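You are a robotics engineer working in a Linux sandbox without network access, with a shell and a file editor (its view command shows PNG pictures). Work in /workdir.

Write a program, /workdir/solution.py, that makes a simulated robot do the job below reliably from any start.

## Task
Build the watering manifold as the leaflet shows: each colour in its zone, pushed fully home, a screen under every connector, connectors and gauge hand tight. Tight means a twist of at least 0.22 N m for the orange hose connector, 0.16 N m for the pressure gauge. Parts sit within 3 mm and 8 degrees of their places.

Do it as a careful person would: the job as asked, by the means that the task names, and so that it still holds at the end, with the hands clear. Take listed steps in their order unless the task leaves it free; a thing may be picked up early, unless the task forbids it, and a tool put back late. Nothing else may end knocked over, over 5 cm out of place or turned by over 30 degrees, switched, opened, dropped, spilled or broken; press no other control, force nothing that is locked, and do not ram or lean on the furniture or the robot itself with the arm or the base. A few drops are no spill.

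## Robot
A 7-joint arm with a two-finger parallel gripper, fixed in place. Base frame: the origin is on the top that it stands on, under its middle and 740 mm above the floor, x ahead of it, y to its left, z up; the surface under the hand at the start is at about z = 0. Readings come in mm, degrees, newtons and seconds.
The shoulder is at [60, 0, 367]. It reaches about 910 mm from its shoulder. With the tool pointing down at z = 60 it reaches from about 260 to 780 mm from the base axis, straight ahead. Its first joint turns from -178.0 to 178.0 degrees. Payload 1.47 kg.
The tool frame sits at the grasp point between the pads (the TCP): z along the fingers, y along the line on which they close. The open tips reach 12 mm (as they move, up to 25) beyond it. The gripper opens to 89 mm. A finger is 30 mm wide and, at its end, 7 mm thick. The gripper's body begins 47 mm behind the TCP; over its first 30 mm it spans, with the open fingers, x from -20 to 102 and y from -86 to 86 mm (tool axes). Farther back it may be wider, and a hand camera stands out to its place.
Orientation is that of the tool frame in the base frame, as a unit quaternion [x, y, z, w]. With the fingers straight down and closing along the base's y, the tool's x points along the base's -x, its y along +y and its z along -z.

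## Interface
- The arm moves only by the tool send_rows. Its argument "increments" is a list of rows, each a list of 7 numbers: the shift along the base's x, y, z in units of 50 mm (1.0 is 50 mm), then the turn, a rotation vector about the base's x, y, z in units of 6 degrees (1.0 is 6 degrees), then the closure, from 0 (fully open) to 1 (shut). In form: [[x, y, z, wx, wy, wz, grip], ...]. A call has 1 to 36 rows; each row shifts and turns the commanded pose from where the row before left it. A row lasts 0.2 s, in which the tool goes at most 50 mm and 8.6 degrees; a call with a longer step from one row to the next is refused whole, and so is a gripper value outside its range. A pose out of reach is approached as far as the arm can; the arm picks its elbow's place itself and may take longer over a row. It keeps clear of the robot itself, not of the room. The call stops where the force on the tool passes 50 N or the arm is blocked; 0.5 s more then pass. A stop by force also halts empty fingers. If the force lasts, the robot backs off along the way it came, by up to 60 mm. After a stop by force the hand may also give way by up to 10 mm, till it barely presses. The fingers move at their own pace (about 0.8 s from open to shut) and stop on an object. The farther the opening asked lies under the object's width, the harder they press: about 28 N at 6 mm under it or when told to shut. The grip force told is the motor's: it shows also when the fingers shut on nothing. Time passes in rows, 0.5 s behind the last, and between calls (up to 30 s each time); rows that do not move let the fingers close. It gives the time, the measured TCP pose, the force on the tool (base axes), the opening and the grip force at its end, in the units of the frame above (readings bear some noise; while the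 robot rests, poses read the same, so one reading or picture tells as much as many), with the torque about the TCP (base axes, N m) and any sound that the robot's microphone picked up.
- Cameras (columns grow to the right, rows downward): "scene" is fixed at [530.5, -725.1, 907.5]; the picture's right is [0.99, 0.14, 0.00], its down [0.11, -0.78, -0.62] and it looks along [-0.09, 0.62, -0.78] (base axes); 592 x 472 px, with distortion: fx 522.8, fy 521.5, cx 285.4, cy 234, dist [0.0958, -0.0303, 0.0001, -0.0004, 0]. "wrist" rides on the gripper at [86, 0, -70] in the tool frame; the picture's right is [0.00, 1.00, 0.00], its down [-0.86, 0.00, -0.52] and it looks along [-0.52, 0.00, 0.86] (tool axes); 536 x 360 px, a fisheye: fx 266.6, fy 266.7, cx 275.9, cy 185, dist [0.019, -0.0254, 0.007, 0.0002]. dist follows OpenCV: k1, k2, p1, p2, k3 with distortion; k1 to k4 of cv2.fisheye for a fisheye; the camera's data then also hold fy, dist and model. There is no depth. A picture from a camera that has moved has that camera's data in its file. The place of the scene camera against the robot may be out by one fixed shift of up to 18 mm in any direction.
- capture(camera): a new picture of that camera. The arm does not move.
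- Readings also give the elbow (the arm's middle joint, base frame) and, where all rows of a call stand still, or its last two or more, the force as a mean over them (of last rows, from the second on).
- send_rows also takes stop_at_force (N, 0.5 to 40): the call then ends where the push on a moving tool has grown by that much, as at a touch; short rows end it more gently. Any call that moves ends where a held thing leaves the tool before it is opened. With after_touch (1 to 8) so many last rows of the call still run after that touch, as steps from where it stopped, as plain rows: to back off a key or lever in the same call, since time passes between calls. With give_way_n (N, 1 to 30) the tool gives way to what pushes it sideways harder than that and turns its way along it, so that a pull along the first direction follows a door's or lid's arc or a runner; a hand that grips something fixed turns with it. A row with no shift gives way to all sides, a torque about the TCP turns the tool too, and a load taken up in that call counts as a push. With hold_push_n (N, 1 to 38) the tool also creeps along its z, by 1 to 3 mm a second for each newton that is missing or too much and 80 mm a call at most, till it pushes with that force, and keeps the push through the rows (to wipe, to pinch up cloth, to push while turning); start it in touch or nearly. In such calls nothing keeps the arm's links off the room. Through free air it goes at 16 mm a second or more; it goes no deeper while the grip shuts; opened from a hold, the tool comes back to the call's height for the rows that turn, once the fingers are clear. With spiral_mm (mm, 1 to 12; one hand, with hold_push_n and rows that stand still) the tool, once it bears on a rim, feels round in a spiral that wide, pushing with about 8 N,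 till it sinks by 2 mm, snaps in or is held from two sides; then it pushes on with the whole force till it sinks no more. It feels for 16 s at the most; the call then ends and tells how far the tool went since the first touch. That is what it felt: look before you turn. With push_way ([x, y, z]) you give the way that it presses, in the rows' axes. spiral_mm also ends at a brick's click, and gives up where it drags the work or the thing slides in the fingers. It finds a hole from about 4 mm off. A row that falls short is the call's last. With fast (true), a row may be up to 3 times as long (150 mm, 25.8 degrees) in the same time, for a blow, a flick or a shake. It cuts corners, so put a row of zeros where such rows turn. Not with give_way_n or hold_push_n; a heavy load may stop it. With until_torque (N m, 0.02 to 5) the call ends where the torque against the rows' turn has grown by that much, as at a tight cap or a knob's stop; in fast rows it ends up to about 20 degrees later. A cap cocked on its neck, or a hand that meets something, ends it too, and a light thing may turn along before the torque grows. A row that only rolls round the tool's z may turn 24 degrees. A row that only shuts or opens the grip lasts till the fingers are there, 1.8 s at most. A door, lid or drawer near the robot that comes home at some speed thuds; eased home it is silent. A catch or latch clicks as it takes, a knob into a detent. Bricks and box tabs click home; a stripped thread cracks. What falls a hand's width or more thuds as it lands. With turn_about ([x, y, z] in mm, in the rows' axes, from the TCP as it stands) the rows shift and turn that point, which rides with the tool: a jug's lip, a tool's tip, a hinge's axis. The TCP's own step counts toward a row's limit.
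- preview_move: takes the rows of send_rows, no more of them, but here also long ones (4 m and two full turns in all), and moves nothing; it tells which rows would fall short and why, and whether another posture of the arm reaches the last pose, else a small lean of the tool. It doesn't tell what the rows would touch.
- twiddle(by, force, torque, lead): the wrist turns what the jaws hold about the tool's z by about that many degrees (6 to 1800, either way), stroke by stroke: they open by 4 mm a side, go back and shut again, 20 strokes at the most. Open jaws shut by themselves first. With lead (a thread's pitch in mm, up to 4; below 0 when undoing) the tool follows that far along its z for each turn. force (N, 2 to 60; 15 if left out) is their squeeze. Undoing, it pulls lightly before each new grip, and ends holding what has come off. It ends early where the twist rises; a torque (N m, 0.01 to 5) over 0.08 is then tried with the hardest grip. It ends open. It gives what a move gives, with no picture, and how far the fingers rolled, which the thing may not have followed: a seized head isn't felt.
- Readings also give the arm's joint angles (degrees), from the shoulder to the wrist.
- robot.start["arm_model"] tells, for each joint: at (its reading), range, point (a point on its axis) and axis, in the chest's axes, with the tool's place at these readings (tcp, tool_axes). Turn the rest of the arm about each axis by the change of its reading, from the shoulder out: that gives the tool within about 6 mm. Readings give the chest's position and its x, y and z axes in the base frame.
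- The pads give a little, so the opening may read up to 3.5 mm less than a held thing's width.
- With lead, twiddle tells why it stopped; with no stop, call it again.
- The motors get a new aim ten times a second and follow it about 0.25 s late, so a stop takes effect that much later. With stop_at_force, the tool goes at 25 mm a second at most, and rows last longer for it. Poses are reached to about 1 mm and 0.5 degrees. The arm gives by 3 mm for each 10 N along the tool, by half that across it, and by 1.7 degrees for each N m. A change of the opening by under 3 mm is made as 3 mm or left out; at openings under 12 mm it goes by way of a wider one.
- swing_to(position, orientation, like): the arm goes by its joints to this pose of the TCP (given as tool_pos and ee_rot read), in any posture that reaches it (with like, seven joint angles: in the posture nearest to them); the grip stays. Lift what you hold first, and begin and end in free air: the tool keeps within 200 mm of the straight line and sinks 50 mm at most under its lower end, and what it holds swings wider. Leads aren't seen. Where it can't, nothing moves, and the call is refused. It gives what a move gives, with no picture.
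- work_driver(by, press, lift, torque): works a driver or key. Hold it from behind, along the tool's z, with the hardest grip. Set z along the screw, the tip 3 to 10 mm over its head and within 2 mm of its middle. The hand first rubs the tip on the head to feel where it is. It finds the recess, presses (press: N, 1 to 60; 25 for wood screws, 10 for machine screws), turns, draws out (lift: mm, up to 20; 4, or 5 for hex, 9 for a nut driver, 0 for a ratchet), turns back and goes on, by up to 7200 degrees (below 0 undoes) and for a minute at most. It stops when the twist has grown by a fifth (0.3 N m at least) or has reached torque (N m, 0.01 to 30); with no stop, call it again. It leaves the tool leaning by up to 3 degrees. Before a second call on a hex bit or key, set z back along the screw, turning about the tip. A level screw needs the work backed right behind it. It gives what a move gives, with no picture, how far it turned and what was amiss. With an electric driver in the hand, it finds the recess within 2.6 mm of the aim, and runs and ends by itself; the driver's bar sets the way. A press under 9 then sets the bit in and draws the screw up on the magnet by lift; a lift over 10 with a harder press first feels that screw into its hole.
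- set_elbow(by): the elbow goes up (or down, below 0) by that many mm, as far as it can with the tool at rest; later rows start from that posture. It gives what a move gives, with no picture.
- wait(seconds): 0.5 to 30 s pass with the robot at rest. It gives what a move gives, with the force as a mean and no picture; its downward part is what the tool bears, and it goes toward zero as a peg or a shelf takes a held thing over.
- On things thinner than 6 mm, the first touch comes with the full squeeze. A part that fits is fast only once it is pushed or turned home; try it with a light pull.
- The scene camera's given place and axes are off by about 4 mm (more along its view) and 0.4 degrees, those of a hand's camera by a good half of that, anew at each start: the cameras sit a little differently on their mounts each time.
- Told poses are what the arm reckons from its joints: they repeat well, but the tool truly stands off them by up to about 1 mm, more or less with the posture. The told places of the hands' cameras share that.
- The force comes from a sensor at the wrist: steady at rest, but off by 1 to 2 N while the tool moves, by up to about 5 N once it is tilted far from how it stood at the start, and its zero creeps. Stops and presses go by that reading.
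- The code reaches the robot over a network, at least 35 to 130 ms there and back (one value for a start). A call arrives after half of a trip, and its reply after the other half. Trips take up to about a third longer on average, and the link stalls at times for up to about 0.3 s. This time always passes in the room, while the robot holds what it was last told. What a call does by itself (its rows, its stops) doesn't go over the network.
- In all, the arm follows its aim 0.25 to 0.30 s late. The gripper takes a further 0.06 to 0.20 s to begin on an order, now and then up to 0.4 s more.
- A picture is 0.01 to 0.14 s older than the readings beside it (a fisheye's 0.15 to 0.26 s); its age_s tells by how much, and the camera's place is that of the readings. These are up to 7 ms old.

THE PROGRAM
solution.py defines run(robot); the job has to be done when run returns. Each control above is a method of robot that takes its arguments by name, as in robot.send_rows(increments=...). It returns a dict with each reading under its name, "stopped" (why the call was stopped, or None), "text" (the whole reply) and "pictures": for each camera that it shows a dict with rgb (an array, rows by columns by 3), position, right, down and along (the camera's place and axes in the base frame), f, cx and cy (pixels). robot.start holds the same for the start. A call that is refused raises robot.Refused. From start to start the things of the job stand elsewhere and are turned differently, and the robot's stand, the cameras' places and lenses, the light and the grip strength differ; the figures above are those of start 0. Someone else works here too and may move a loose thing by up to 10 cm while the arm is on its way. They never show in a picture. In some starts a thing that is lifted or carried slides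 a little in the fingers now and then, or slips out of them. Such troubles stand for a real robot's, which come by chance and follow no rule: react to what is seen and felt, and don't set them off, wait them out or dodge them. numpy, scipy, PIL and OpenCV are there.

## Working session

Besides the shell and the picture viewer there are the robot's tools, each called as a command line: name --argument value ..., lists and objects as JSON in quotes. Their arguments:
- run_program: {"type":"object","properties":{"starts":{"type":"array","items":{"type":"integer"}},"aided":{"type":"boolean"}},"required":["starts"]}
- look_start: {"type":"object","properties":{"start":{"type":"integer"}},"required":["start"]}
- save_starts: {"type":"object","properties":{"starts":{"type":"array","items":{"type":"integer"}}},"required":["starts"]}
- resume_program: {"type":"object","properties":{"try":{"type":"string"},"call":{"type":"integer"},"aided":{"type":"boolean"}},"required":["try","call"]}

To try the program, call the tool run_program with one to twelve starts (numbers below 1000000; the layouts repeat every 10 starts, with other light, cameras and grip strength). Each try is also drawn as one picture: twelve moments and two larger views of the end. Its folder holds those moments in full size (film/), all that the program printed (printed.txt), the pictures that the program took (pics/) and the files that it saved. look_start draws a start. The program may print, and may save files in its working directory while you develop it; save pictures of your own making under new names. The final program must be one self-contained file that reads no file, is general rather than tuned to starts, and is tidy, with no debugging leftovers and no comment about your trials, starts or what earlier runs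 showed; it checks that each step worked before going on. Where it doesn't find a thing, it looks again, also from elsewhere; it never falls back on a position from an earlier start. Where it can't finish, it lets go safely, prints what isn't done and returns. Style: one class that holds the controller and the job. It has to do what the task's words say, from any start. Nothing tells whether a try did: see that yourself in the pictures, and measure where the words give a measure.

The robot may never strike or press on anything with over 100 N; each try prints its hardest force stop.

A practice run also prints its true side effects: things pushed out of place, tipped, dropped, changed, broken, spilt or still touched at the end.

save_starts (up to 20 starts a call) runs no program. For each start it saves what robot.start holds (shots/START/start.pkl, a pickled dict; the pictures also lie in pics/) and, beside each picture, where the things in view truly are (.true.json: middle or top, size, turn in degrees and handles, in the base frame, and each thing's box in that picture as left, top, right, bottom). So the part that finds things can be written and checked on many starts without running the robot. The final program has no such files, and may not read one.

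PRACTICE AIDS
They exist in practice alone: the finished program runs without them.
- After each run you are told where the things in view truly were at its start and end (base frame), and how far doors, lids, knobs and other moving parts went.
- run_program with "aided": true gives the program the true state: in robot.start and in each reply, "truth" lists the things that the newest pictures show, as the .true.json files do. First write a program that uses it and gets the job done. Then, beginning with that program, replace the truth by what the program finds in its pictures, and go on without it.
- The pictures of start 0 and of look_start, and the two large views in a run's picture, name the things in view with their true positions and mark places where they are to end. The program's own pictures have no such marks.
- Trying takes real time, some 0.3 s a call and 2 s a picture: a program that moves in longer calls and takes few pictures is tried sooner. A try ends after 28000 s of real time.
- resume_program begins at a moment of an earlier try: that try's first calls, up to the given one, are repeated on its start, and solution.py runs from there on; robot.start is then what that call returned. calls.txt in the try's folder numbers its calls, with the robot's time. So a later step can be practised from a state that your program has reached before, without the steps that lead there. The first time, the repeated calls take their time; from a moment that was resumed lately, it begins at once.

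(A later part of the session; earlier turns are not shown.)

```bash
cd /workdir; cat src/40_find.py src/45_survey.py
```

```text
    # ---------------------------------------------------------------- finding the manifold

    def aim_camera(self, point, distance, unlike=(), rolled=None, slants=(8, 22, 36, 50)):
        """Takes the camera to where it sees a point, if it can from another side than the views unlike."""
        slant, around, roll = grid(slants, np.arange(0, 360, 45), np.arange(0, 360, 30))
        cameras = shift(*point) @ turn(Z, around) @ turn(Y, slant) @ turn(Z, roll - around) @ shift(z=distance) @ turn(X, 170)
        tools, sights = cameras @ inverse(self.camera), cameras[:, :3, 3] - point
        solids = self.solids()
        blocked = self.distance(point + unit(sights)[:, None] * np.arange(55, distance, 10)[:, None], 0, solids) < 15
        costs = (slant / 30) ** 2 + (angle(tools[:, :3, 2], -Z) / 45) ** 2 + 6 * blocked
        for view in unlike:
            costs += np.maximum(0, 35 - angle(sights, view.pose[:3, 3] - point)) / 5
        if rolled is not None:
            costs += np.abs(wrap(roll - rolled)) / 20
        room = self.hand_room(tools, self.riding(), solids)
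        self.go(tools[:, None], np.where((room > 25) & (self.spare_reach(tools) > 8), costs + np.maximum(0, 50 - room) / 15, np.inf))
        return self.look()

    def pattern(self, marks):
        """A thing known only by some spots on it and around it: (x, y, z, colour, weight)."""
        return SimpleNamespace(points=np.array([m[:3] for m in marks], float), normals=np.tile(Z, (len(marks), 1)),
                               colours=np.array([self.COLOURS.index(m[3]) for m in marks]),
                               areas=np.array([m[4] for m in marks]), profiles=[], middle=np.zeros(3))

    def spot_manifold(self, views):
        """Looks for the row of labels in front of the white pipe: how well it is seen, and its frame."""
        marks = [(x + 23 + dx, self.LABEL_Y + dy, self.LABEL_Z, colour, 1.2)
                 for x, colour in zip(self.PORTS, self.VALVES) for dx in (-2, 2) for dy in (-3, 3)]
        marks += [(x + dx, self.LABEL_Y + dy, self.LABEL_Z, "wood", 0.5) for x in self.PORTS for dx in (-40, 40) for dy in (-6, 6)]
        marks += [(x, y, 0, "wood", 0.5) for x in range(-160, 161, 40) for y in (-65, -80)]
        marks += [(x, y, 45, "white", 0.6) for x in range(-170, 171, 20) for y in (-8, 4)]
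        shape = self.pattern(marks)
        poses = [shift(*place) @ turn(Z, np.arange(0, 360, 3)) @ shift(-x - 23, -self.LABEL_Y, -self.LABEL_Z)
                 for x, colour in zip(self.PORTS, self.VALVES)
                 for place in self.peaks(views, [self.COLOURS.index(colour)], shift(z=self.LABEL_Z), 900, 8, 25)]
        if not poses:
            return 0.0, None
        pose = self.search(shape, np.vstack(poses), views, lambda pose: np.diag([3, 3, 0, 0, 0, 1.5]))
        shown, area = self.cover(shape, pose[None], views)
        return shown[0] / (area[0] + 5), pose

    def find_manifold(self):
        """First roughly, from the scene camera or with the hand turned about; then from close by."""
        for attempt in range(8):
            views = [self.view(self.robot.capture(camera="scene")["pictures"]["scene"]), self.look()]
            seen, pose = max((self.spot_manifold([view]) for view in views), key=lambda found: found[0])
            if seen > 0.4:
                self.manifold = pose
                seen, pose = self.spot_manifold([self.aim_camera(apply(pose, (0, -50, 0)), 360)])
                if seen > 0.4:
                    self.manifold = pose
                    return
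            self.manifold = None
            self.glide(self.aim @ turn(Z, self.random.uniform(-120, 120) / 2 - self.joints[6] / 2) @ shift(z=-15))
        raise Setback("the manifold is not to be seen")

    def calibrate(self, views):
        """Fits the manifold's place and the camera's seat on the hand to the labels' edges in all views."""
        rim = [(x + dx, dy, 1, 0) for x in self.PORTS for dx in range(-25, 14, 4) for dy in (-10.1, 10.1)]
        rim += [(x, dy, 0, 1) for x in (*np.subtract(self.PORTS, 30.2), self.PORTS[3] + 30.2) for dy in range(-6, 7, 2)]
        points = np.array([(x, self.LABEL_Y + dy, self.LABEL_Z) for x, dy, _, _ in rim])
        directions = np.array([(ax, ay, 0) for _, _, ax, ay in rim], float)
        colours = np.full(len(points), self.COLOURS.index("wood"))
        warmth = np.array([[1], [0], [-1]], np.float32)
        rough, x = self.manifold, np.zeros(10)

        def pixels_of(x):
            self.mount = moved(np.eye(4), np.zeros(3), x[:6] * [2, 2, 2, 0.3, 0.3, 0.3])
            self.manifold = moved(rough, rough[:3, 3], np.r_[x[6:9] * [10, 10, 3], 0, 0, 3 * x[9]])
            for view in views:
                view.pose = view.told @ self.mount
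            return np.vstack([self.project(view, apply(self.manifold, points)) for view in views])

        for reach in (7, 6, 5, 4, 3, 2, 1.5):
            pixels_of(x)
            edges = [self.edges(view, apply(self.manifold, points), directions @ self.manifold[:3, :3].T, colours, reach, warmth)
                     for view in views]
            x = self.adjust(pixels_of, edges, x, reach / 3)
        found, across, weight = (np.concatenate(column) for column in zip(*edges))
        error = np.abs(((pixels_of(x) - found) * across).sum(1))
        if (weight * (error < 1.5)).sum() < 250:
            raise Setback("the labels are not seen well enough")

    def measure_leaflet(self, views):
        """Finds the foot of the leaflet, which stands behind the manifold, by its white margin against the table."""
        face = turn(X, -self.LEAFLET_LEAN)
        marks = [(*apply(face, (side * x, 0, z)), "white", 1) for side in (-1, 1) for x in (204, 207) for z in range(5, 60, 6)]
        marks += [(side * x, y, 0, "wood", 1) for side in (-1, 1) for x in (213, 217) for y in range(0, 16, 3)]
        marks += [mark for x in range(-200, 201, 20) for mark in ((*apply(face, (x, 0, 3)), "white", 1), (x, -3, 0, "wood", 1))]
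        x, y, turned = grid(np.arange(-60, 61, 5), np.arange(110, 160, 4), np.arange(-5, 5.1, 1))
        self.leaflet = self.search(self.pattern(marks), self.manifold @ shift(x, y) @ turn(Z, turned), views,
                                   lambda pose: np.diag([3, 3, 0, 0, 0, 0.7]))

    def survey(self):
        """Measures the manifold from four sides, with the hand turned four ways, and finds the parts."""
        self.find_manifold()
        views = []
        for x, rolled in ((-60, 0), (60, 90), (60, 180), (-60, 270)):
            views.append(self.aim_camera(apply(self.manifold, (x, self.LABEL_Y, 15)), 210, views, rolled))
        views += [self.aim_camera(apply(self.manifold, (x, y, 0)), 330) for x, y in self.BENCH]
        views = [self.hide(view, bench=False) for view in views]
        self.manifold = self.spot_manifold(views)[1]
        self.calibrate(views)
        self.measure_leaflet(views)
        self.discover([self.hide(view) for view in views])

    # ---------------------------------------------------------------- finding the parts

    def middle(self, part):
        return apply(part.pose, self.shapes[part.kind].middle)

    def ground(self, place):
        """The point under a place on the table, the holder or the board."""
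        x, y, _ = apply(inverse(self.manifold), place)
        height = 15 if abs(x) < 185 and abs(y) < 50 else 6 if abs(x) < 135 and abs(y + 120) < 25 else 0
        return apply(self.manifold, (x, y, height))

    def best_views(self, place, views):
        """The up to three views that show a place best."""
        around = place + np.stack(grid((-20, 0, 20), (-20, 0, 20), (0,)), 1)
        worth = np.array([np.mean(~view.hidden[self.cells(view, self.project(view, around))]) ** 2
                          / np.linalg.norm(view.pose[:3, 3] - place) for view in views])
        return [views[k] for k in np.argsort(-worth)[:3] if worth[k] >= 0.35 * worth.max()]

    def freedoms(self, pose, level):
        """The ways in which a resting thing's pose is uncertain, by how much; with level, those along the table."""
        ways = [[*4 * X, 0, 0, 0], [*4 * Y, 0, 0, 0], [0, 0, 0, *8 * Z], [0, 0, 0, *12 * pose[:3, 2]]]
        return np.array(ways if level else ways + [[*1.5 * Z, 0, 0, 0], [0, 0, 0, *2 * X], [0, 0, 0, *2 * Y]])

    def identify(self, kind, place, views):
        """The part of a kind, resting in any way near a place, that suits the views best in its colours and
        its edges; None if there is none."""
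        shape, guesses = self.shapes[kind], []
        for tilt in shape.tilts:
            for roll in shape.rolls if tilt % 180 else (0,):
                headings = np.arange(0, 360, 20) if tilt % 180 or len(shape.rolls) > 1 else np.zeros(1)
                poses = shift(*self.ground(place)) @ turn(Z, headings) @ self.rest(shape, tilt, roll)
                pose = self.search(shape, poses, views, lambda pose: self.freedoms(pose, True))
                guesses.append((self.likeness(shape, pose, views), pose))
        parts = []
        for likeness, pose in sorted(guesses, key=lambda guess: -guess[0])[:4]:
            if likeness > 0.15:
                pose = self.polish(shape, pose, views)
                score = self.likeness(shape, pose, views) + np.mean([self.on_edges(shape, pose[None], view) for view in views])
                parts += [SimpleNamespace(kind=kind, pose=pose, score=score, tries=0)] * bool(score > 0.72)
        return max(parts, key=lambda part: part.score, default=None)

    def polish(self, shape, pose, views):
        """Fits a resting thing to the edges in the views; its height and tilt too, if it does not rest flat."""
        pose, propped = (self.refine(shape, pose, views, self.freedoms(pose, level)) for level in (True, False))
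        if angle(pose[:3, 2], propped[:3, 2]) > 7 or abs(apply(pose, shape.middle)[2] - apply(propped, shape.middle)[2]) > 4:
            pose = propped
        rolls = np.arange(-45, 46, 3)
        lows = np.array([self.lowest(shape, pose @ turn(Z, roll)) for roll in rolls]) - self.manifold[2, 3]
        return pose @ turn(Z, rolls[np.argmin(np.abs(rolls) - 9 * np.minimum(lows + 1, 0))])  # no handle in the table

    def wanted(self, kind):
        """How many parts of a kind are neither fitted, nor held, nor known to lie somewhere."""
        known = self.loose + self.fitted + [self.held] * (self.held is not None)
        return (3 if kind in ("screen", "connector") else 1) - sum(part.kind == kind for part in known)

    def discover(self, views):
        """Looks in the views for the parts that are missing."""
        def free(kind, place):
            return all(self.distance(place[None, None], 0, self.part_solids(part.kind, part.pose))[0] > 0.5 * self.shapes[kind].radius
                       for part in self.loose)

        candidates = []
        for kind, shape in self.shapes.items():
            if self.wanted(kind):
                level = self.manifold @ shift(-40, -60, shape.height)
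                colours = [shape.colour] + [self.COLOURS.index("white")] * (kind == "gauge")
                places = [place for place in self.peaks(views, colours, level, 430, 2 * shape.radius, 15) if free(kind, place)]
                candidates += [self.identify(kind, place, self.best_views(place, views)) for place in places[:4 + self.wanted(kind)]]
        for part in sorted(filter(None, candidates), key=lambda part: -part.score):
            if self.wanted(part.kind) and free(part.kind, self.middle(part)):
                self.loose.append(part)

    def gone(self, part, view):
        """Whether a view shows a part's place well, but not the part."""
        shape = self.shapes[part.kind]
        shown, area = self.cover(shape, part.pose[None], [view])
        near = np.linalg.norm(view.pose[:3, 3] - self.middle(part)) < 300
        close_by = shift(*grid((0, -1, 1), (0, -1, 1))) @ part.pose
        return (near and area[0] > shape.areas[shape.colours == shape.colour].sum() / 9 and shown[0] < 0.25 * area[0]
                and self.on_edges(shape, close_by, view).max() < 0.45)

    def forget(self, part):
        self.loose = [other for other in self.loose if other is not part]
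        self.fitted = [other for other in self.fitted if other is not part]

    def update(self, view):
        """Follows the loose parts that have been moved; one that is not seen again keeps its old place."""
        gone = [part for part in self.loose if self.gone(part, view)]
        for part in gone:
            self.forget(part)
        if gone:
            self.discover([view])
        for part in gone:
            if self.wanted(part.kind):
                self.loose.append(part)
        return view

    def hunt(self, kind, near):
        """Looks for a missing part: about where it was last, then all over the bench, each time from new sides."""
        spots = [(*apply(inverse(self.manifold), near)[:2], 300)] * 2
        spots += [(x, y, 320) for x, y in self.BENCH]
        spots += [(x, y, 230) for x in (-300, -150, 0, 150, 260) for y in (90, -90, -280)]
        views = []
        for x, y, distance in spots:
            try:
                views.append(self.hide(self.aim_camera(apply(self.manifold, (x, y, 0)), distance, views[-1:])))
            except Setback:
                continue
            self.discover(views[-1:])
            if any(part.kind == kind for part in self.loose):
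                return
        raise Setback(f"the {kind} is nowhere to be seen")

    def examine(self, kind):
        """Measures a loose part of a kind from two sides."""
        place = self.pose[:3, 3]
        for _ in range(6):
            if not any(part.kind == kind for part in self.loose):
                self.hunt(kind, place)
            part = min((part for part in self.loose if part.kind == kind),
                       key=lambda part: abs(apply(inverse(self.manifold), self.middle(part))[1] - 30) + 200 * part.tries)
            place, views = self.middle(part), []
            for distance in (200, 180):
                views.append(self.hide(self.aim_camera(place, distance, views)))
                if self.gone(part, views[-1]):
                    break
            else:
                found = self.identify(kind, place, views)
                if found and found.score > 0.85 and not any(self.gone(found, view) for view in views):
                    part.pose = found.pose
                    self.update(views[-1])
                    return part
            self.forget(part)
            self.discover(views[-1:])
        raise Setback(f"the {kind} cannot be made out")
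```

```bash
cd /workdir; cat src/50_hold.py
```

```text
    # ---------------------------------------------------------------- taking and setting down

    def holds(self, kind, to_fit):
        """Poses of the tool on a part, all closing along the part's y; the widths gripped, and costs."""
        shape, poses, widths, costs = self.shapes[kind], [], [], []
        limit = 165 if not to_fit else 0 if kind in self.THREADS else 45 if kind == "screen" else 90
        for k, (low, high, radius) in enumerate(shape.grips[:1] if limit < 90 else shape.grips):
            short = high - low < 10
            s, depth, lean, off = grid(np.linspace(low, high, int((high - low) / 8) + 2), (0, 2, 4, 6, 9, 13, 17),
                                       np.arange(-limit, limit + 1, 15), (0, -5, 5, -9, 9) if short else (0,))
            tip = self.tip(2 * radius)
            tools = shift(z=s) @ turn(Y, 180 - lean) @ shift(off, 0, depth - tip)
            axis = apply(inverse(tools), np.arange(low + 0.5, high)[:, None] * Z)
            on_pad = (np.abs(axis[..., 0]) < 13.5) & (np.abs(axis[..., 2] - tip + 16.5) < 14)
            contact = on_pad.sum(1)
            aside = np.abs((axis[..., 0] * on_pad).sum(1)) / np.maximum(contact, 1)
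            good = contact >= min(8, 0.7 * (high - low))
            poses.append(tools[good])
            widths.append(np.full(good.sum(), 2 * radius))
            costs.append((np.maximum(0, min(20, high - low) - contact) / 3 + (aside / 6) ** 2 + 4 * short * k)[good])
        return np.vstack(poses), np.concatenate(widths), np.concatenate(costs)

    def way_costs(self, ways, width, opening, solids):
        """What ways (n, m, 4, 4) cost on which the hand passes open, and holds a width at the middle pose:
        the less room and reach are left, the more it leans and the more it is like a grasp that failed, the more."""
        tools = ways[:, ways.shape[1] // 2]
        lean, reach = angle(tools[:, :3, 2], -Z), self.spare_reach(ways).min(1)
        costs = (lean / 45) ** 2 + 2 * np.maximum(0, -tools[:, 2, 0]) + np.maximum(0, 40 - reach) / 10
        for miss in self.misses:
            apart = np.linalg.norm(tools[:, :3, 3] - miss[:3, 3], axis=1) / 30 + angle(tools[:, :3, 2], miss[:3, 2]) / 60
            costs += 10 * np.maximum(0, np.abs(tools[:, :3, 1] @ miss[:3, 1]) ** 4 - apart)
        room = np.where((lean < 100) & (reach > 2), 6.0, 0)
        open_hand = np.vstack([np.add(self.HAND_BALLS, [0, 0, 0, 4]), self.finger_balls(opening)])
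        for poses, balls in [(tools, self.finger_balls(width)), *((poses, open_hand) for poses in ways.swapaxes(0, 1))]:
            left = room > 0.8
            if left.any():
                room[left] = np.minimum(room[left], self.hand_room(poses[left], balls, solids, 6.0))
        return np.where(room > 0.8, costs + (6 - room) ** 2 / 8, np.inf)

    @staticmethod
    def way_to_take(tools):
        return np.stack([tools @ shift(z=-60), tools @ shift(z=-25), tools, shift(z=15) @ tools, shift(z=45) @ tools], 1)

    @staticmethod
    def way_to_put(tools):
        return np.stack([shift(z=45) @ tools, tools, tools @ shift(z=-40)], 1)

    def plan_grasp(self, part, seats, seat_costs, to_fit):
        """The best grasp from which a part can go to one of the seats, or None: the way of the tool, the posture
        at its start, the part's pose in the hand, the width gripped, the opening before and the least one after."""
        shape, solids = self.shapes[part.kind], self.solids(part)
        own = self.part_solids(part.kind, part.pose)
        holds, widths, costs = self.holds(part.kind, to_fit)
        poses = [part.pose] + [part.pose @ shift(z=shape.length) @ turn(Y, 180)] * ("riser" in part.kind)
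        if part.kind in self.tops:
            poses = [max(poses, key=lambda pose: pose[:3, 2] @ self.tops[part.kind])]
        turns = np.vstack([pose @ turn(Z, heading(pose[2]) + np.arange(0, 360, 10)) for pose in poses])
        options = []
        for width in np.unique(widths):
            index = np.flatnonzero(widths == width)
            onward = self.way_costs(self.way_to_put((seats[::3] @ holds[index, None]).reshape(-1, 4, 4)), width, width + 10, solids)
            costs[index] += (onward.reshape(len(index), -1) + seat_costs[::3]).min(1)
            index, about = grid(index[np.isfinite(costs[index])], np.arange(len(turns)))
            tools = turns[about] @ holds[index]
            keep = np.flatnonzero((tools[:, 2, 2] < -0.3) & (self.spare_reach(tools) > 2))
            for balls, things, least in ((self.finger_balls(width), solids, 0.8), (self.riding(width + 1), own, -0.3)):
                keep = keep[self.hand_room(tools[keep], balls, things, 1.0) > least] if len(keep) else keep
            for spare, extra in ((16, 0), (10, 0.7), (6, 2)) if len(keep) else ():
                ways = self.way_to_take(tools[keep])
                total = costs[index[keep]] + extra + self.way_costs(ways, width, width + spare, solids)
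                total[self.hand_room(ways[:, 1:3], self.riding(width + spare), own, 2.0).min(1) < 1.5] = np.inf
                options += [(c, k, a, width + spare) for c, k, a in zip(total, index[keep], about[keep]) if np.isfinite(c)]
        best_of = {}
        for option in sorted(options):
            best_of.setdefault((option[2], round(heading(holds[option[1], ::2, 2]))), option)
        if not best_of:
            return None
        total, index, about, openings = (np.array(column) for column in zip(*best_of.values()))
        ways = self.way_to_take(turns[about] @ holds[index])
        for _ in range(6):
            best = self.choose(ways, total)
            if best is None:
                return None
            _, k, posture = best
            onward, width = self.way_to_put(seats @ holds[index[k]]), widths[index[k]]
            if self.choose(onward, self.way_costs(onward, width, width + 10, solids) + seat_costs, posture):
                return SimpleNamespace(way=ways[k], posture=posture, in_hand=inverse(ways[k, 2]) @ poses[about[k] // 36],
                                       width=width, opening=openings[k], least=5 if part.kind == "screen" else width - 4.5)
            total[angle(holds[index, :3, 2], holds[index[k], :3, 2]) < 1] = np.inf
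        return None

    def grasp(self, part, plan):
        """Comes over a part, makes sure of its place, takes it and lifts it."""
        shape = self.shapes[part.kind]
        part.tries += 1
        self.open_to(plan.opening)
        self.travel(plan.posture)
        self.trim(plan.way[0])
        view = self.hide(self.look())
        if self.gone(part, view):
            self.forget(part)
            self.discover([view])
            raise Setback(f"the {part.kind} has been moved")
        self.update(view)
        change = self.refine(shape, part.pose, [view], self.freedoms(part.pose, True)[:2] / 6) @ inverse(part.pose)
        way = change @ plan.way
        if self.hand_room(way[:3], self.riding(plan.opening), self.solids(part)).min() < -1 or np.abs(change[:2, 3]).max() > 3:
            raise Setback(f"things have changed around the {part.kind}")
        self.retreat = way[0]
        self.misses.append(way[2])
        if self.line(way[1], step=10, stop_at_force=4) or self.line(way[2] @ shift(z=-2), step=3, stop_at_force=4):
            raise Setback(f"the fingers met something on their way to the {part.kind}")
        self.line(way[2], step=1, stop_at_force=4)
        self.open_to(0)
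        if not plan.least < self.gap < plan.width + 3:
            raise Setback(f"the fingers shut to {self.gap:.0f} mm on the {part.kind}, not to {plan.width:.0f} mm")
        self.misses.pop()
        self.forget(part)
        self.held, self.in_hand, self.width = part, inverse(self.pose) @ way[2] @ plan.in_hand, plan.width
        self.in_hand = shift(y=-apply(self.in_hand, shape.middle)[1]) @ self.in_hand
        self.retreat = None
        self.glide(*way[3:], step=12)

    def has_slid(self):
        """Looks whether the held part's outline suits another place between the pads better than its own."""
        shape, view = self.shapes[self.held.kind], self.hide(self.look(), bench=False, margin=-1)
        steps = np.array([0, *range(1, 14), *range(-13, 0)])
        x, z, turned = grid(steps, steps, steps[steps % 2 == 0])
        middle, far = apply(self.in_hand, shape.middle), np.linalg.norm([x, z, turned], axis=0)
        poses = self.pose @ shift(x, 0, z) @ shift(*middle) @ turn(Y, turned) @ shift(*-middle) @ self.in_hand
        shares = self.on_edges(shape, poses, view) - far / 400
        return shares.max() > shares[far < 3].max() + 0.055

    def carry(self, seats, seat_costs, turning=0):
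        """Brings the held part over the best of the seats, from which the tool can turn it by so many
        degrees. Returns the tool's pose with the part seated."""
        ways = self.way_to_put(seats @ inverse(self.in_hand))
        costs = self.way_costs(ways, self.width, self.width + 10, self.solids()) + seat_costs
        spins = seats[:, None] @ turn(Z, -np.arange(0, turning + 1, 20)) @ inverse(self.in_hand)
        return self.go(np.concatenate([ways[:, :1], spins] + [ways[:, 2:]] * (not turning), 1), costs)[1]

    def let_go(self, among):
        """Opens the fingers and draws them back; the part stays where it is, among the loose or the fitted ones."""
        among.append(self.held)
        self.held.pose = self.pose @ self.in_hand
        if self.held.kind in self.tops:
            self.tops[self.held.kind] = self.held.pose[:3, 2]
        self.held = None
        self.retreat = self.pose @ shift(z=-40)
        self.open_to(self.width + 10)
        self.back_off()

    def back_off(self):
        if self.retreat is not None:
            retreat, self.retreat = self.retreat, None
            self.glide(retreat, step=15)

    def crowding(self, spots, solids):
        """How awkward it is to take a thing from each of some spots on the table."""
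        x, y, _ = apply(inverse(self.manifold), spots).T
        low, high = (self.distance(spots[:, None] + height * Z, 0, solids[1:], most) for height, most in ((10, 80), (130, 120)))
        costs = (80 - low) / 10 + (120 - high) / 20 + np.abs(np.linalg.norm(spots, axis=1) - 480) / 80
        return np.where((np.abs(x + 38) < 280) & (np.abs(y + 68) < 310), costs, np.inf)

    def resting_places(self, kind):
        """Poses in which a part can be set down on free spots of the table, with its y level, and their costs."""
        spots = apply(self.manifold, np.stack(grid(np.arange(-280, 231, 30), np.arange(-360, -150, 30), (0,)), 1))
        shape, crowding, seats, costs = self.shapes[kind], self.crowding(spots, self.solids()), [], []
        for _ in range(3):
            spot, cost = spots[np.argmin(crowding)], crowding.min()
            crowding[np.linalg.norm(spots - spot, axis=1) < 80] = np.inf
            for tilt, roll in zip(*grid(shape.tilts, (-90, 90))):
                seats.append(shift(*spot) @ turn(Z, np.arange(0, 360, 36) + roll / 10) @ self.rest(shape, tilt, 90) @ turn(Z, roll))
                costs += [cost if tilt == shape.tilts[0] else cost + 8 + tilt / 10] * 10
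        return np.vstack(seats), np.array(costs)

    def lower(self, tool):
        """Lowers the held part, to about a pose of the tool, till it touches the table, and leaves it there."""
        if self.pose[2, 3] < tool[2, 3] + 12 or not self.line(shift(z=12) @ tool, step=5, stop_at_force=3):
            self.line(shift(z=-8) @ tool, step=1, stop_at_force=2)
        self.let_go(self.loose)

    def set_down(self):
        seats, costs = self.resting_places(self.held.kind)
        seats, drops = seats @ turn(Z, 90 - heading(self.in_hand[1])), np.array([0, 3, 15])
        self.lower(self.carry(np.vstack(shift(z=drops[:, None]) @ seats), (costs + 2 * drops[:, None]).ravel()))

    def pinches(self, part, solids):
        """Ways on which the pads can pinch a loose part, if only askew or by an edge; the widths, and costs."""
        shape = self.shapes[part.kind]
        s, azimuth, lean, roll, off, depth = self.random.uniform([0, 0, 0, 0, -13, -2], [shape.length, 360, 60, 360, 13, 16], (12000, 6)).T
        tips = shift(*apply(part.pose, s[:, None] * Z).T) @ turn(Z, azimuth) @ turn(Y, 180 - lean) @ turn(Z, roll) @ shift(off, 0, depth)
        tools = tips @ shift(z=-24)
        tips = tips[(self.spare_reach(tools) > 2) & (self.hand_room(tools, np.array(self.HAND_BALLS, float), solids, 6.0) > 3)][:4000]
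        skin = np.array([(x + r * np.cos(a), r * np.sin(a), s) for x, low, high, r in shape.cylinders
                         for s in np.linspace(low, high, int((high - low) / 2) + 2) for a in np.radians(range(0, 360, 12))])
        found = []
        for tip in tips:
            points = apply(inverse(tip) @ part.pose, skin)
            beyond = np.maximum(np.abs(points[:, 0]) - 15, points[:, 2])  # how far outside the pads
            inner, outer = points[beyond < -2], points[beyond < 1.5]
            if len(inner) > 10 and 8 < np.ptp(outer[:, 1]) < 76:
                (low, high), width = np.percentile(outer[:, 1], (0, 100)), np.ptp(outer[:, 1])
                slope = max(high - inner[:, 1].max(), inner[:, 1].min() - low) / 3.5
                skew = np.linalg.norm((outer[outer[:, 1] > high - 1].mean(0) - outer[outer[:, 1] < low + 1].mean(0))[::2]) / width
                if max(slope, skew) < 0.55:
                    found.append((tip @ shift(0, (low + high) / 2, -self.tip(width)), 2 * np.ceil(width / 2), 14 * slope + 8 * skew))
        tools, widths, costs = (np.array(column) for column in zip(*found)) if found else (np.zeros((0, 4, 4)), *np.zeros((2, 0)))
        ways = self.way_to_take(tools)[:, :3]
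        for width in np.unique(widths):
            costs[widths == width] += self.way_costs(ways[widths == width][:, [0, 2, 1]], width, width + 8, solids)
        return ways, widths, costs

    def shift_aside(self, part):
        """Moves a part that offers no proper hold to a freer spot close by, low over the table."""
        solids, place = self.solids(part), self.ground(self.middle(part))
        far, azimuth, lift = grid((40, 70, 100, 140, 190), np.arange(0, 360, 15), (3, 25, 50))
        moves = (turn(Z, azimuth) @ shift(far))[:, :3, 3]
        paths = shift(z=lift[:, None]) @ shift(*moves.T[..., None] * np.linspace(0, 1, 10))
        room = self.hand_room(paths, self.part_balls(part.kind, part.pose), solids[1:], 6.0)
        move_costs = np.where(room.min(1) > np.minimum(room[:, 0], 5) - 0.3, self.crowding(place + moves, solids) + far / 100 + lift / 25, np.inf)
        ways, widths, costs = self.pinches(part, solids)
        pinch, move = grid(np.argsort(costs)[:60], np.argsort(move_costs)[:30])
        ways, widths = np.concatenate([ways[pinch], paths[move] @ ways[pinch, 2:]], 1), widths[pinch]
        costs = costs[pinch] + move_costs[move]
        for width in np.unique(widths):
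            index = widths == width
            costs[index] += np.where(self.hand_room(ways[index, 3:], self.riding(width + 8), solids, 2.0).min(1) > 0.8, 0, np.inf)
        best = self.choose(ways, costs)
        if best is None:
            raise Setback(f"there is no way to take the {part.kind}")
        way, width = ways[best[1]], widths[best[1]]
        self.grasp(part, SimpleNamespace(way=way[:4], posture=best[2], in_hand=inverse(way[2]) @ part.pose,
                                         width=width, opening=width + 8, least=5))
        self.line(way[-1], step=5, stop_at_force=8)
        self.lower(shift(z=way[2, 2, 3] - self.aim[2, 3] + self.manifold[2, 3] - place[2]) @ self.aim)

    def fetch(self, kind, seats):
        """Takes a part so that it can be fitted. One that lies too awkwardly is first set down better."""
        for _ in range(5):
            part = self.examine(kind)
            plan = self.plan_grasp(part, seats, np.zeros(len(seats)), to_fit=True)
            if plan:
                return self.grasp(part, plan)
            plan = self.plan_grasp(part, *self.resting_places(kind), to_fit=False)
            if plan:
                self.grasp(part, plan)
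                self.set_down()
            else:
                part.tries += 1
                self.shift_aside(part)
        raise Setback(f"the {kind} does not come to lie so that it can be fitted")
```

```bash
cd /workdir; cat src/60_fit.py src/70_job.py; cat dev/x_log.py dev/off.py dev/t28.py dev/lg.sh dev/mk.sh
```

```text
    # ---------------------------------------------------------------- fitting

    def stack(self, port):
        """The parts at a port, from below."""
        return [part for part in self.fitted if part.port == port]

    def mouth(self, port):
        """The frame on top of what there is at a port, with x to the labels."""
        stack = self.stack(port)
        height = apply(inverse(self.manifold) @ stack[-1].pose, self.shapes[stack[-1].kind].length * Z)[2] if stack else self.RIM
        return self.manifold @ shift(self.PORTS[port], 0, height) @ turn(Z, -90)

    def bring(self, kind, port):
        """Fetches a part and leaves it in the mouth of its port; a threaded one with its thread caught."""
        mouth, fit = self.mouth(port), self.FITS[kind.split()[-1]]
        turns = np.arange(-180, 180, 15)
        seats = mouth @ shift(z=-fit.held) @ turn(Z, turns)
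        self.fetch(kind, seats)
        tool = self.carry(seats, np.abs(turns) / 150 * ("valve" in kind), 240 * (kind in self.THREADS))
        if kind != "screen" and self.has_slid():  # a screen is squeezed out of its shape
            raise Setback(f"the {kind} has slid in the fingers")
        self.retreat, over = shift(z=45) @ tool, shift(z=fit.held + 4) @ tool
        if self.line(over, step=4, stop_at_force=4):
            raise Setback(f"the {kind} met something on its way down")
        self.trim(over)
        self.heard, unloaded = "", self.force[2]

        def depth():
            return mouth[2, 3] - (self.pose @ self.in_hand)[2, 3]

        self.line(shift(z=-4) @ tool, step=1, stop_at_force=3)
        if depth() < fit.least or kind in self.THREADS:
            self.send(np.zeros((3, 6)), hold_push_n=9, spiral_mm=4, push_way=[0, 0, -1])
            self.relieve(unloaded)
        if depth() < fit.least - 1:
            raise Setback(f"the {kind} does not go into its place")
        if kind in self.THREADS:
            axis = (self.pose @ self.in_hand)[:3, 3] - self.pose[:3, 3]
            self.screw(min(260, self.spare_roll()), turn_about=axis.tolist(), until_torque=0.15)
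            if not self.holds_fast(unloaded):
                raise Setback(f"the thread of the {kind} has not caught")
        part = self.held
        part.port, part.home = port, mouth @ shift(z=-fit.home)
        if kind == "gauge":
            part.home[:2, 3] = (self.pose @ self.in_hand)[:2, 3]
        self.let_go(self.fitted)
        return part

    def relieve(self, unloaded):
        """Rises till the tool barely presses."""
        for _ in range(4):
            if self.force[2] - unloaded > 2:
                self.send([[0, 0, 0.25 * (self.force[2] - unloaded), 0, 0, 0], [0] * 6, [0] * 6])

    def holds_fast(self, unloaded):
        """Whether the held part bears a light pull."""
        self.relieve(unloaded)
        for _ in range(8):
            self.send([[0, 0, 0.7, 0, 0, 0], [0] * 6, [0] * 6])
            if self.force[2] < unloaded - 2.5:
                return True
        return False

    def from_above(self, part, height, gap, headings, turning=0):
        """Brings the fingertips straight over a height on a fitted part, ready to turn it by so many
        degrees (clockwise). Returns the tool's pose at that height."""
        self.open_to(gap)
        tools = part.home @ hand((0, 0, height + self.tip(gap)), headings)
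        rise = self.shapes[self.stack(part.port)[-1].kind].length + self.stack(part.port)[-1].home[2, 3] - part.home[2, 3] - height + 25
        ways = np.stack([shift(z=rise) @ tools] + [tools @ turn(Z, a) for a in np.linspace(0, turning, 1 + int(abs(turning) + 19) // 20)], 1)
        room = self.hand_room(ways, self.riding(gap), self.solids(*self.stack(part.port))).min(1)
        way = self.go(ways, np.where(room > 2, np.maximum(0, 12 - room) / 2, np.inf))
        self.trim(way[0])
        self.retreat = way[0]
        return way[1]

    def feel(self, tool):
        """Lowers the tool to about a pose till it touches: how far above the pose that is."""
        if not self.line(shift(z=7) @ tool, step=3, stop_at_force=4):
            self.line(shift(z=-6) @ tool, step=0.8, stop_at_force=3)
        return self.pose[2, 3] - tool[2, 3]

    def press(self, part, force, snap=False):
        """Presses straight on a fitted part with the shut fingers, ever harder up to a force or till it snaps in.
        Tells how far it then stands above its home."""
        tool = self.from_above(part, self.shapes[part.kind].length, 0, np.arange(0, 360, 30))
        above = self.feel(tool)
        if force and above > -1.5 - 2 * snap:
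            for push in np.linspace(min(force, 8), force, force // 4):
                snapped = snap and "snap" in self.heard
                self.send(np.zeros((4, 6)), hold_push_n=float(push), give_way_n=1)
                if snapped:
                    break
            for _ in range(5):
                if snap and "snap" not in self.heard and self.force[2] < 44:
                    self.send([[0, 0, -1, 0, 0, 0], [0] * 6, [0] * 6])
            self.glide(shift(z=self.force[2] / 2.3 + 6) @ self.aim, step=6)
            self.trim(shift(z=self.pose[2, 3] - tool[2, 3]) @ tool)
            above = self.feel(tool)
        self.back_off()
        return above

    def push_home(self, part):
        """Pushes a riser or a valve till it snaps in, or a screen onto its seat. What will not go home is taken
        out again. Both ends of a riser look alike, but it snaps in one way up only."""
        snap = part.kind != "screen"
        above = self.press(part, 38 if snap else 5, snap)
        if above < (-3.5 if snap else -1.3):
            self.forget(part)
            raise Setback(f"the {part.kind} is not in its place")
        part.pose = shift(z=above) @ part.home @ turn(Z, heading((inverse(part.home) @ part.pose)[:, 0]))
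        if "snap" in self.heard if snap else above < 1.5:
            return
        if "riser" in part.kind and above < 4:
            self.tops[part.kind] = -Z
        plan = self.plan_grasp(part, *self.resting_places(part.kind), to_fit=False)
        if plan:
            self.grasp(part, plan)
        raise Setback(f"the {part.kind} has not gone home")

    def spare_roll(self):
        return self.high[6] - 15 - self.joints[6]

    def screw(self, degrees, push=5, **options):
        """Turns the tool clockwise, pushing lightly; tells how far it has turned."""
        before, rows = heading(self.pose[:, 0]), int(degrees / 8) + 1
        self.send([[0] * 6] * 2 + [[0, 0, 0, 0, 0, -degrees / rows]] * rows, hold_push_n=push, **options)
        return (before - heading(self.pose[:, 0]) + 20) % 360 - 20

    def clasp(self, part, tool, width):
        """Shuts the fingers on a fitted part."""
        if self.line(tool, step=5, stop_at_force=5):
            raise Setback(f"the fingers met something on their way to the {part.kind}")
        self.trim(tool)
        self.open_to(0)
        if abs(self.gap - width) > 4:
            raise Setback(f"the fingers did not shut on the {part.kind} as they should")

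    def screw_home(self, part):
        """Runs a threaded part down, stroke by stroke, and tightens it."""
        low, _, radius = self.shapes[part.kind].grips[0]
        tool = self.from_above(part, low + 4.5, 2 * radius + 12, np.arange(0, 360, 15), 240)
        turned, seated = 0, False
        while True:
            self.clasp(part, shift(*tool[:3, 3]) @ hand((0, 0, 0), heading(-self.pose[:, 0])), 2 * radius)
            if seated:
                break
            turned += self.screw(min(250, self.spare_roll() - 12), until_torque=0.12) + self.screw(10)
            seated = self.twist > 0.11 or turned > 360 * self.THREADS[part.kind].turns
            self.open_to(2 * radius + 12)
            rows = int((self.joints[6] + (60 if seated else 130)) / 20)
            self.send([[0, 0, 0, 0, 0, 20]] * max(rows, 0))
        twist = self.tighten(self.THREADS[part.kind].tight + 0.08)
        self.open_to(2 * radius + 12)
        self.back_off()
        if twist < self.THREADS[part.kind].tight + 0.035:
            raise Setback(f"the {part.kind} has taken a twist of only {twist:.2f} N m")
        part.pose = part.home

    def tighten(self, wanted):
        """Turns on in small steps till a twist holds, and tells the twist reached. A valve would turn along on
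        its riser before that, so the hand pushes it aside till it binds, and afterwards sets it upright again."""
        aside, last, held = np.zeros(3), np.inf, 0.0
        for _ in range(int(min(100, self.spare_roll()) / 3)):
            step = 1.5 * self.pose[:3, 1] * (last < wanted and np.hypot(*self.force[:2]) < 20 and np.linalg.norm(aside) < 22)
            aside += step
            self.send([[*step, 0, 0, 0], [0, 0, 0, 0, 0, -1.5], [0, 0, 0, 0, 0, -1.5], [0] * 6])
            held, last = max(held, min(last, self.twist) * np.isfinite(last)), self.twist
            if held >= wanted or "crack" in self.heard:
                break
        self.send([[*-aside / 4, 0, 0, 0.5]] * 4)
        self.aim = self.pose.copy()
        return held

    def measure_handle(self, valve):
        """By how many degrees a fitted valve's handle is turned from its place, anticlockwise."""
        shape, views = self.shapes[valve.kind], [self.hide(self.aim_camera(apply(valve.home, 50 * Z), 190, slants=(0,)), bench=False)]
        poses = valve.home @ turn(Z, np.arange(0, 360, 3))
        pose = self.refine(shape, poses[np.argmax(self.cover(shape, poses, views)[0])], views, np.diag([1.5, 1.5, 1, 0.5, 0.5, 5]))
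        off = heading((inverse(valve.home) @ pose)[:, 0])
        valve.pose = shift(z=valve.pose[2, 3] - valve.home[2, 3]) @ valve.home @ turn(Z, off)
        return off

    def align(self, valve):
        """Turns a fitted valve, by its body, till the handle points to the labels."""
        _, high, radius = self.shapes[valve.kind].grips[1]
        for _ in range(4):
            off = self.measure_handle(valve)
            if abs(off) < 3.5:
                return
            tool = self.from_above(valve, high - 11, 2 * radius + 9, off + np.array([-25, 0, 25, 155, 180, 205]), off)
            self.clasp(valve, tool, 2 * radius)
            self.line(tool @ turn(Z, off + 0.5 * np.sign(off)), step=6)
            valve.pose = valve.pose @ turn(Z, -off)
            self.open_to(2 * radius + 9)
            self.retreat = shift(z=self.retreat[2, 3] - tool[2, 3]) @ self.aim
            self.back_off()
        raise Setback(f"the handle of the {valve.kind} stays turned")

    # ---------------------------------------------------------------- the job

    def steps(self):
        """The leaflet's steps in their order, as the kind of part and its port."""
        rounds = [c + " riser" for c in self.RISERS], [c + " valve" for c in self.VALVES], ["screen"] * 3, ["connector"] * 3
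        return [("gauge", 3)] + [(kind, port) for kinds in rounds for port, kind in enumerate(kinds)]

    def recover(self):
        """After a setback: lets go of what is fitted, draws the hand back and sets down what it holds."""
        if self.held is None and self.closure == 1 and self.gap > 4:
            self.open_to(self.gap + 10)
        self.back_off()
        if self.held is not None:
            self.set_down()

    def persist(self, action, *arguments, attempts=8):
        """Does something, and begins it again after each setback."""
        for attempt in range(attempts):
            try:
                self.recover()
                return action(*arguments)
            except (Setback, self.robot.Refused) as setback:
                print(f"Setback: {setback}")
        raise Setback("it has gone wrong too often")

    def fit(self, kind, port):
        """One step of the leaflet, taken up from where it stands."""
        stack = self.stack(port)
        part = stack[-1] if stack and stack[-1].kind == kind else self.bring(kind, port)
        if kind not in self.THREADS:
            return self.push_home(part)
        if part.pose is not part.home:
            self.screw_home(part)
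        if kind == "connector":
            self.align(self.stack(port)[1])
        above = self.press(part, 25 if kind == "connector" else 0)
        if abs(above) > 3.5:
            raise Setback(f"the {kind} stands {above:.1f} mm off its height")

    def build(self):
        to_do = self.steps()
        try:
            self.persist(self.survey, attempts=3)
            while to_do:
                self.persist(self.fit, *to_do[0])
                to_do.pop(0)
        except Setback as setback:
            print(f"Giving up: {setback}")
        try:
            self.persist(self.withdraw, attempts=3)
        except Setback:
            self.open_to(self.FULL_GAP)
        print("Not done: " + ", ".join(f"{kind} at port {port + 1}" for kind, port in to_do) if to_do else "The manifold is built.")

    def withdraw(self):
        if self.manifold is not None:
            self.aim_camera(apply(self.manifold, (0, -80, 100)), 380)


def run(robot):
    Builder(robot).build()

# ---- dev logging
import pickle, time, traceback, functools
np.set_printoptions(precision=1, suppress=True, linewidth=200)
NAMES={'filter screen':'screen','orange hose connector':'connector','pressure gauge':'gauge','red shut-off valve':'red valve','blue shut-off valve':'blue valve','green shut-off valve':'green valve'}
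def run(robot):
    import builtins
    b = Builder(robot); rec = []; F = open('log.txt', 'w'); depth = [0]; calls = [0]; out = builtins.print
    def L(*a):
        out('%4d %6.1f' % (calls[0], b.reply['clock']), '  ' * depth[0], *a, file=F); F.flush()
    def P(*a):
        L('!!', *a); out(calls[0], *a)
    globals()['print'] = P
    for name in ('send_rows', 'swing_to', 'wait', 'capture', 'twiddle'):
        def wrapped(f=getattr(robot, name), name=name, **k):
            calls[0] += 1; r = f(**k)
            if name == 'send_rows' and (len(k) > 1 or r['stopped']) or r.get('heard') or r.get('stopped'):
                L('.', name[:4], {a: v for a, v in k.items() if a not in ('increments', 'position', 'like', 'orientation', 'turn_about')}, r['tool_pos'], 'F', r['contact_force'], 'T', r['torque'], 'gap', r['finger_gap'], 'j7', r['joint angles'][6], r.get('heard') or '', str(r['stopped'] or '')[:70])
            return r
        setattr(robot, name, wrapped)
    truth = {}
    def look():
        b.note(robot.wait(seconds=0.5)); r = robot.capture(camera="wrist")
        v = b.view(r["pictures"]["wrist"], b.mount); v.tool, v.gap, v.joints = b.pose, b.gap, b.joints
        rec.append(dict(pic=r["pictures"]["wrist"], tool=b.pose, gap=b.gap, joints=b.joints, truth=r.get("truth"), call=calls[0], M=b.manifold, mount=b.mount, leaflet=b.leaflet,
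                        held=b.held and (b.held.kind, b.in_hand), loose=[(p.kind, p.pose) for p in b.loose], fitted=[(p.kind, p.pose) for p in b.fitted]))
        truth['now'] = r.get('truth') or []
        return v
    b.look = look
    def against(kind, pose):
        c = apply(pose, ((7 if 'valve' in kind else 0), 0, b.shapes[kind].length / 2))
        T = [t for t in truth.get('now', []) if NAMES.get(t['name'], t['name']) == kind]
        s = '%s M%s tilt %.0f' % (kind, apply(inverse(b.manifold), c), angle(pose[:3, 2], Z))
        if T:
            t = min(T, key=lambda t: np.linalg.norm(t['centre'] - c)); s += ' err %s truetilt %s yaw %s' % (c - t['centre'], t['tilt'], t['yaw'])
        return s
    def trace(name, after=None):
        f = getattr(b, name)
        def g(*a, **k):
            L(name, *[x if isinstance(x, (str, int, float)) else getattr(x, 'kind', '') for x in a]); depth[0] += 1
            try:
                r = f(*a, **k)
                if after: L('->', after(r, *a))
                return r
            finally: depth[0] -= 1
        setattr(b, name, g)
    def plan(r, part, *a):
        if not r: return None
        way, q, ih, w, op = r.way, r.posture, r.in_hand, r.width, r.opening; h = inverse(ih)
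        return 'lean %d b%d s%d w%d+%d room %.1f q %s' % (angle(way[2, :3, 2], -Z), angle(h[:3, 2], -Z), apply(h, (0, 0, b.tip(w)))[2], w, op - w, b.hand_room(way[:3], b.riding(op), b.solids(part)).min(), q.round())
    val = lambda r, *a: round(float(r), 2)
    for name in ('fit', 'hunt', 'set_down', 'bring', 'screw_home', 'align', 'let_go', 'carry', 'shift_aside'):
        if hasattr(b, name): trace(name)
    for name in ('press', 'feel', 'tighten', 'holds_fast'): trace(name, val)
    trace('measure_handle', lambda r, v: '%.1f true %s' % (r, [round(wrap(t['yaw'] - heading(b.manifold[:, 0]))) for t in truth['now'] if NAMES.get(t['name']) == v.kind]))
    trace('survey', lambda r: '%s %s\n' % (b.between(np.eye(4), b.manifold), b.between(np.eye(4), b.mount)) + ' '.join('%s:%.2f' % (p.kind, p.score) for p in b.loose))
    trace('examine', lambda r, *a: against(r.kind, r.pose))
    trace('plan_grasp', plan)
    trace('grasp', lambda r, *a: 'gap %.1f' % b.gap)
    trace('has_slid', lambda r: '%s %s' % (r, against(b.held.kind, b.pose @ b.in_hand)))
    t0 = time.process_time()
    try: b.build()
    except Exception: L(traceback.format_exc()); out(traceback.format_exc()[-600:])
    finally:
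        pickle.dump(dict(start=robot.start, rec=rec), open('rec.pkl', 'wb'))
        out('calls', calls[0], 'clock', b.reply['clock'], 'cpu %.0f' % (time.process_time() - t0))
# offline harness: Builder on a saved start
import glob,pickle,json,time,numpy as np,cv2,sys
np.set_printoptions(precision=2, suppress=True, linewidth=200)
exec(''.join(open(f).read() for f in sorted(glob.glob('/workdir/src/*.py'))),globals())
class Mock:
    class Refused(Exception): pass
    def __init__(s,n): s.start=pickle.load(open(f'/workdir/shots/{n}/start.pkl','rb'))
def pic(f):
    f=f.replace('.png',''); d=json.load(open(f+'.json')); d['rgb']=cv2.imread(f+'.png')[...,::-1].copy(); return d
def save(f,im): cv2.imwrite(f,np.ascontiguousarray(np.clip(im,0,255).astype(np.uint8)[...,::-1]))
def tile(ims,cols):
    h=max(i.shape[0] for i in ims);w=max(i.shape[1] for i in ims)
    ims=[np.pad(i,((0,h-i.shape[0]),(0,w-i.shape[1]),(0,0))) for i in ims]
    while len(ims)%cols: ims.append(np.zeros_like(ims[0]))
    return np.vstack([np.hstack(ims[k:k+cols]) for k in range(0,len(ims),cols)])
MT={0:(550,-73,0,-45),1:(550,-73,0,-45),3:(550,-73,0,-45),2:(460,63,-2,180),9:(460,63,-2,180),5:(510,63,-2,180),6:(460,113,-2,180),7:(410,113,-2,180),4:(287,-490,0,-90),8:(352,-125,0,-135)}
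def Mtrue(s): m=MT[s%10]; return shift(*m[:3])@turn(Z,m[3])
class Rec:
    class Refused(Exception): pass
    def __init__(s,f):
        d=pickle.load(open(f,'rb')); s.start=d['start']; s.rec=d['rec']
def mkview(b,r):
    v=b.view(r['pic'],b.mount); v.tool,v.gap,v.joints=r['tool'],r['gap'],r['joints']; return v
def dots(im,px,col,sc=1):
    for u,v in px:
        u=int(round((u+.5)*sc-.5));v=int(round((v+.5)*sc-.5))
        if 0<=u<im.shape[1] and 0<=v<im.shape[0]: im[v,u]=col
def plane(b,v,M,xr,yr,z,res):
    xs=np.arange(*xr,res);ys=np.arange(*yr,res)[::-1]
    P=np.stack(np.broadcast_arrays(xs[None,:],ys[:,None],z),-1).astype(float)
    uv=b.project(v,apply(M,P.reshape(-1,3))).reshape(len(ys),len(xs),2).astype(np.float32)
    return cv2.remap(v.rgb,uv[...,0],uv[...,1],cv2.INTER_CUBIC)
import os
def calibrated(s,run='028'):
    R=Rec(f'/workdir/runs/{run}_start{s}/rec.pkl'); b=Builder(R)
    views=[b.hide(mkview(b,r),bench=False) for r in R.rec[1:11+1]]
    f=f'/workdir/v/cal{run}_{s}.pkl'
    if os.path.exists(f): b.manifold,b.mount=pickle.load(open(f,'rb'))
    else:
        q,b.manifold=b.spot_manifold(views); r0=b.manifold; res=b.calibrate(views); pickle.dump((b.manifold,b.mount),open(f,'wb'))
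        print(s,'%.2f'%q,'rough',b.between(Mtrue(s),r0)[[0,1,5]],'fine',b.between(Mtrue(s),b.manifold)[[0,1,2,5]],b.between(np.eye(4),b.mount),res)
    for v in views: v.pose=v.told@b.mount
    b.measure_leaflet(views)
    return R,b,views
NAMES={'filter screen':'screen','orange hose connector':'connector','pressure gauge':'gauge','red shut-off valve':'red valve','blue shut-off valve':'blue valve','green shut-off valve':'green valve'}
def truths(R):
    T={}
    for r in R.rec:
        for t in r['truth'] or []:
            k=NAMES.get(t['name'],t['name'])
            if k in NAMES.values() or 'riser' in k: T[k,tuple(np.round(np.array(t['centre'])/15))]=dict(t,kind=k)
    return list(T.values())
def centre(b,p):
    return apply(p.pose,((7 if 'valve' in p.kind else 0),0,b.shapes[p.kind].length/2))
def overlay(b,v,parts,sc=2,col=(255,0,255)):
    im=cv2.resize(v.rgb,None,fx=sc,fy=sc,interpolation=cv2.INTER_CUBIC)
    for p in parts:
        pts=b.outline(b.shapes[p.kind],apply(inverse(p.pose),v.pose[:3,3]))[0]
        dots(im,b.project(v,apply(p.pose,pts)),(0,255,255) if 'red' in p.kind or 'purple' in p.kind or p.kind in('screen','connector') else col,sc)
    return im
def crop(b,v,im,P,sc,w=200,h=None):
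    h=h or w; c=(b.project(v,P)+.5)*sc; im=np.pad(im,((h,h),(w,w),(0,0))); u=int(np.clip(c[0],0,im.shape[1]-2*w))+w//2; t=int(np.clip(c[1],0,im.shape[0]-2*h))+h//2
    return im[t:t+h,u:u+w].copy()
def restore(R,r,b=None):
    b=b or Builder(R); b.manifold,b.mount,b.leaflet=r['M'],r['mount'],r['leaflet']; b.pose,b.gap,b.joints=r['tool'],r['gap'],r['joints']
    mk=lambda L:[SimpleNamespace(kind=k,pose=p,likeness=1,tries=0) for k,p in L]
    b.loose,b.fitted=mk(r['loose']),mk(r['fitted']); b.held=None
    if r['held']: b.held=SimpleNamespace(kind=r['held'][0],tries=0); b.in_hand=r['held'][1]
    return b
from off import *
ims=[]
for spec in sys.argv[2:]:
    run,kind,lo,hi=spec.split(':'); R=Rec(f'/workdir/runs/{run}/rec.pkl'); b=None; last=None
    for i,r in enumerate(R.rec):
        if int(lo)<=r['call']<=int(hi):
            b=restore(R,r,b); v=mkview(b,r)
            nxt=[SimpleNamespace(kind=k,pose=p) for k,p in R.rec[min(i+1,len(R.rec)-1)]['loose'] if kind in k]
            P=[p for p in b.fitted+b.loose if kind in p.kind] 
            if P: P=[min(P,key=lambda p:np.linalg.norm(b.middle(p)-v.pose[:3,3]))]
            last=P or last
            print(r['call'],[(t['centre'],t['yaw'],t['tilt']) for t in r['truth'] or [] if kind.split()[0] in t['name'] and kind.split()[-1] in t['name']], P and b.gone(P[0],b.hide(mkview(b,r))))
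            im=overlay(b,v,P,2); im=crop(b,v,im,b.middle(last[0]),2,int(sys.argv[1])); cv2.putText(im,str(r['call']),(3,14),0,.5,(255,255,0),1); ims.append(im)
save('../v/a.png',tile(ims,min(len(ims),1500//int(sys.argv[1]))))
#!/bin/bash
# lg.sh run from to
awk -v a=$2 -v b=$3 '$1>=a && $1<=b' /workdir/runs/$1/log.txt | grep -v "stop_at_force': 4}.*j7 [-0-9.]*  *$" | sed -E "s/stopped in row ([0-9]+): the force on the tool changed.*/S\1/; s/'//g; s/, /,/g; s/ +/ /g; s/hold_push_n/hp/; s/stop_at_force/sf/; s/until_torque/ut/; s/,push_way: \[0,0,-1\]//; s/\. send //" | cut -c1-${4:-170}
#!/bin/bash
cd /workdir; cat src/*.py $@ > solution.py; python3 -m py_compile solution.py && python3 -m pyflakes solution.py 2>/dev/null | head; wc -l solution.py
```

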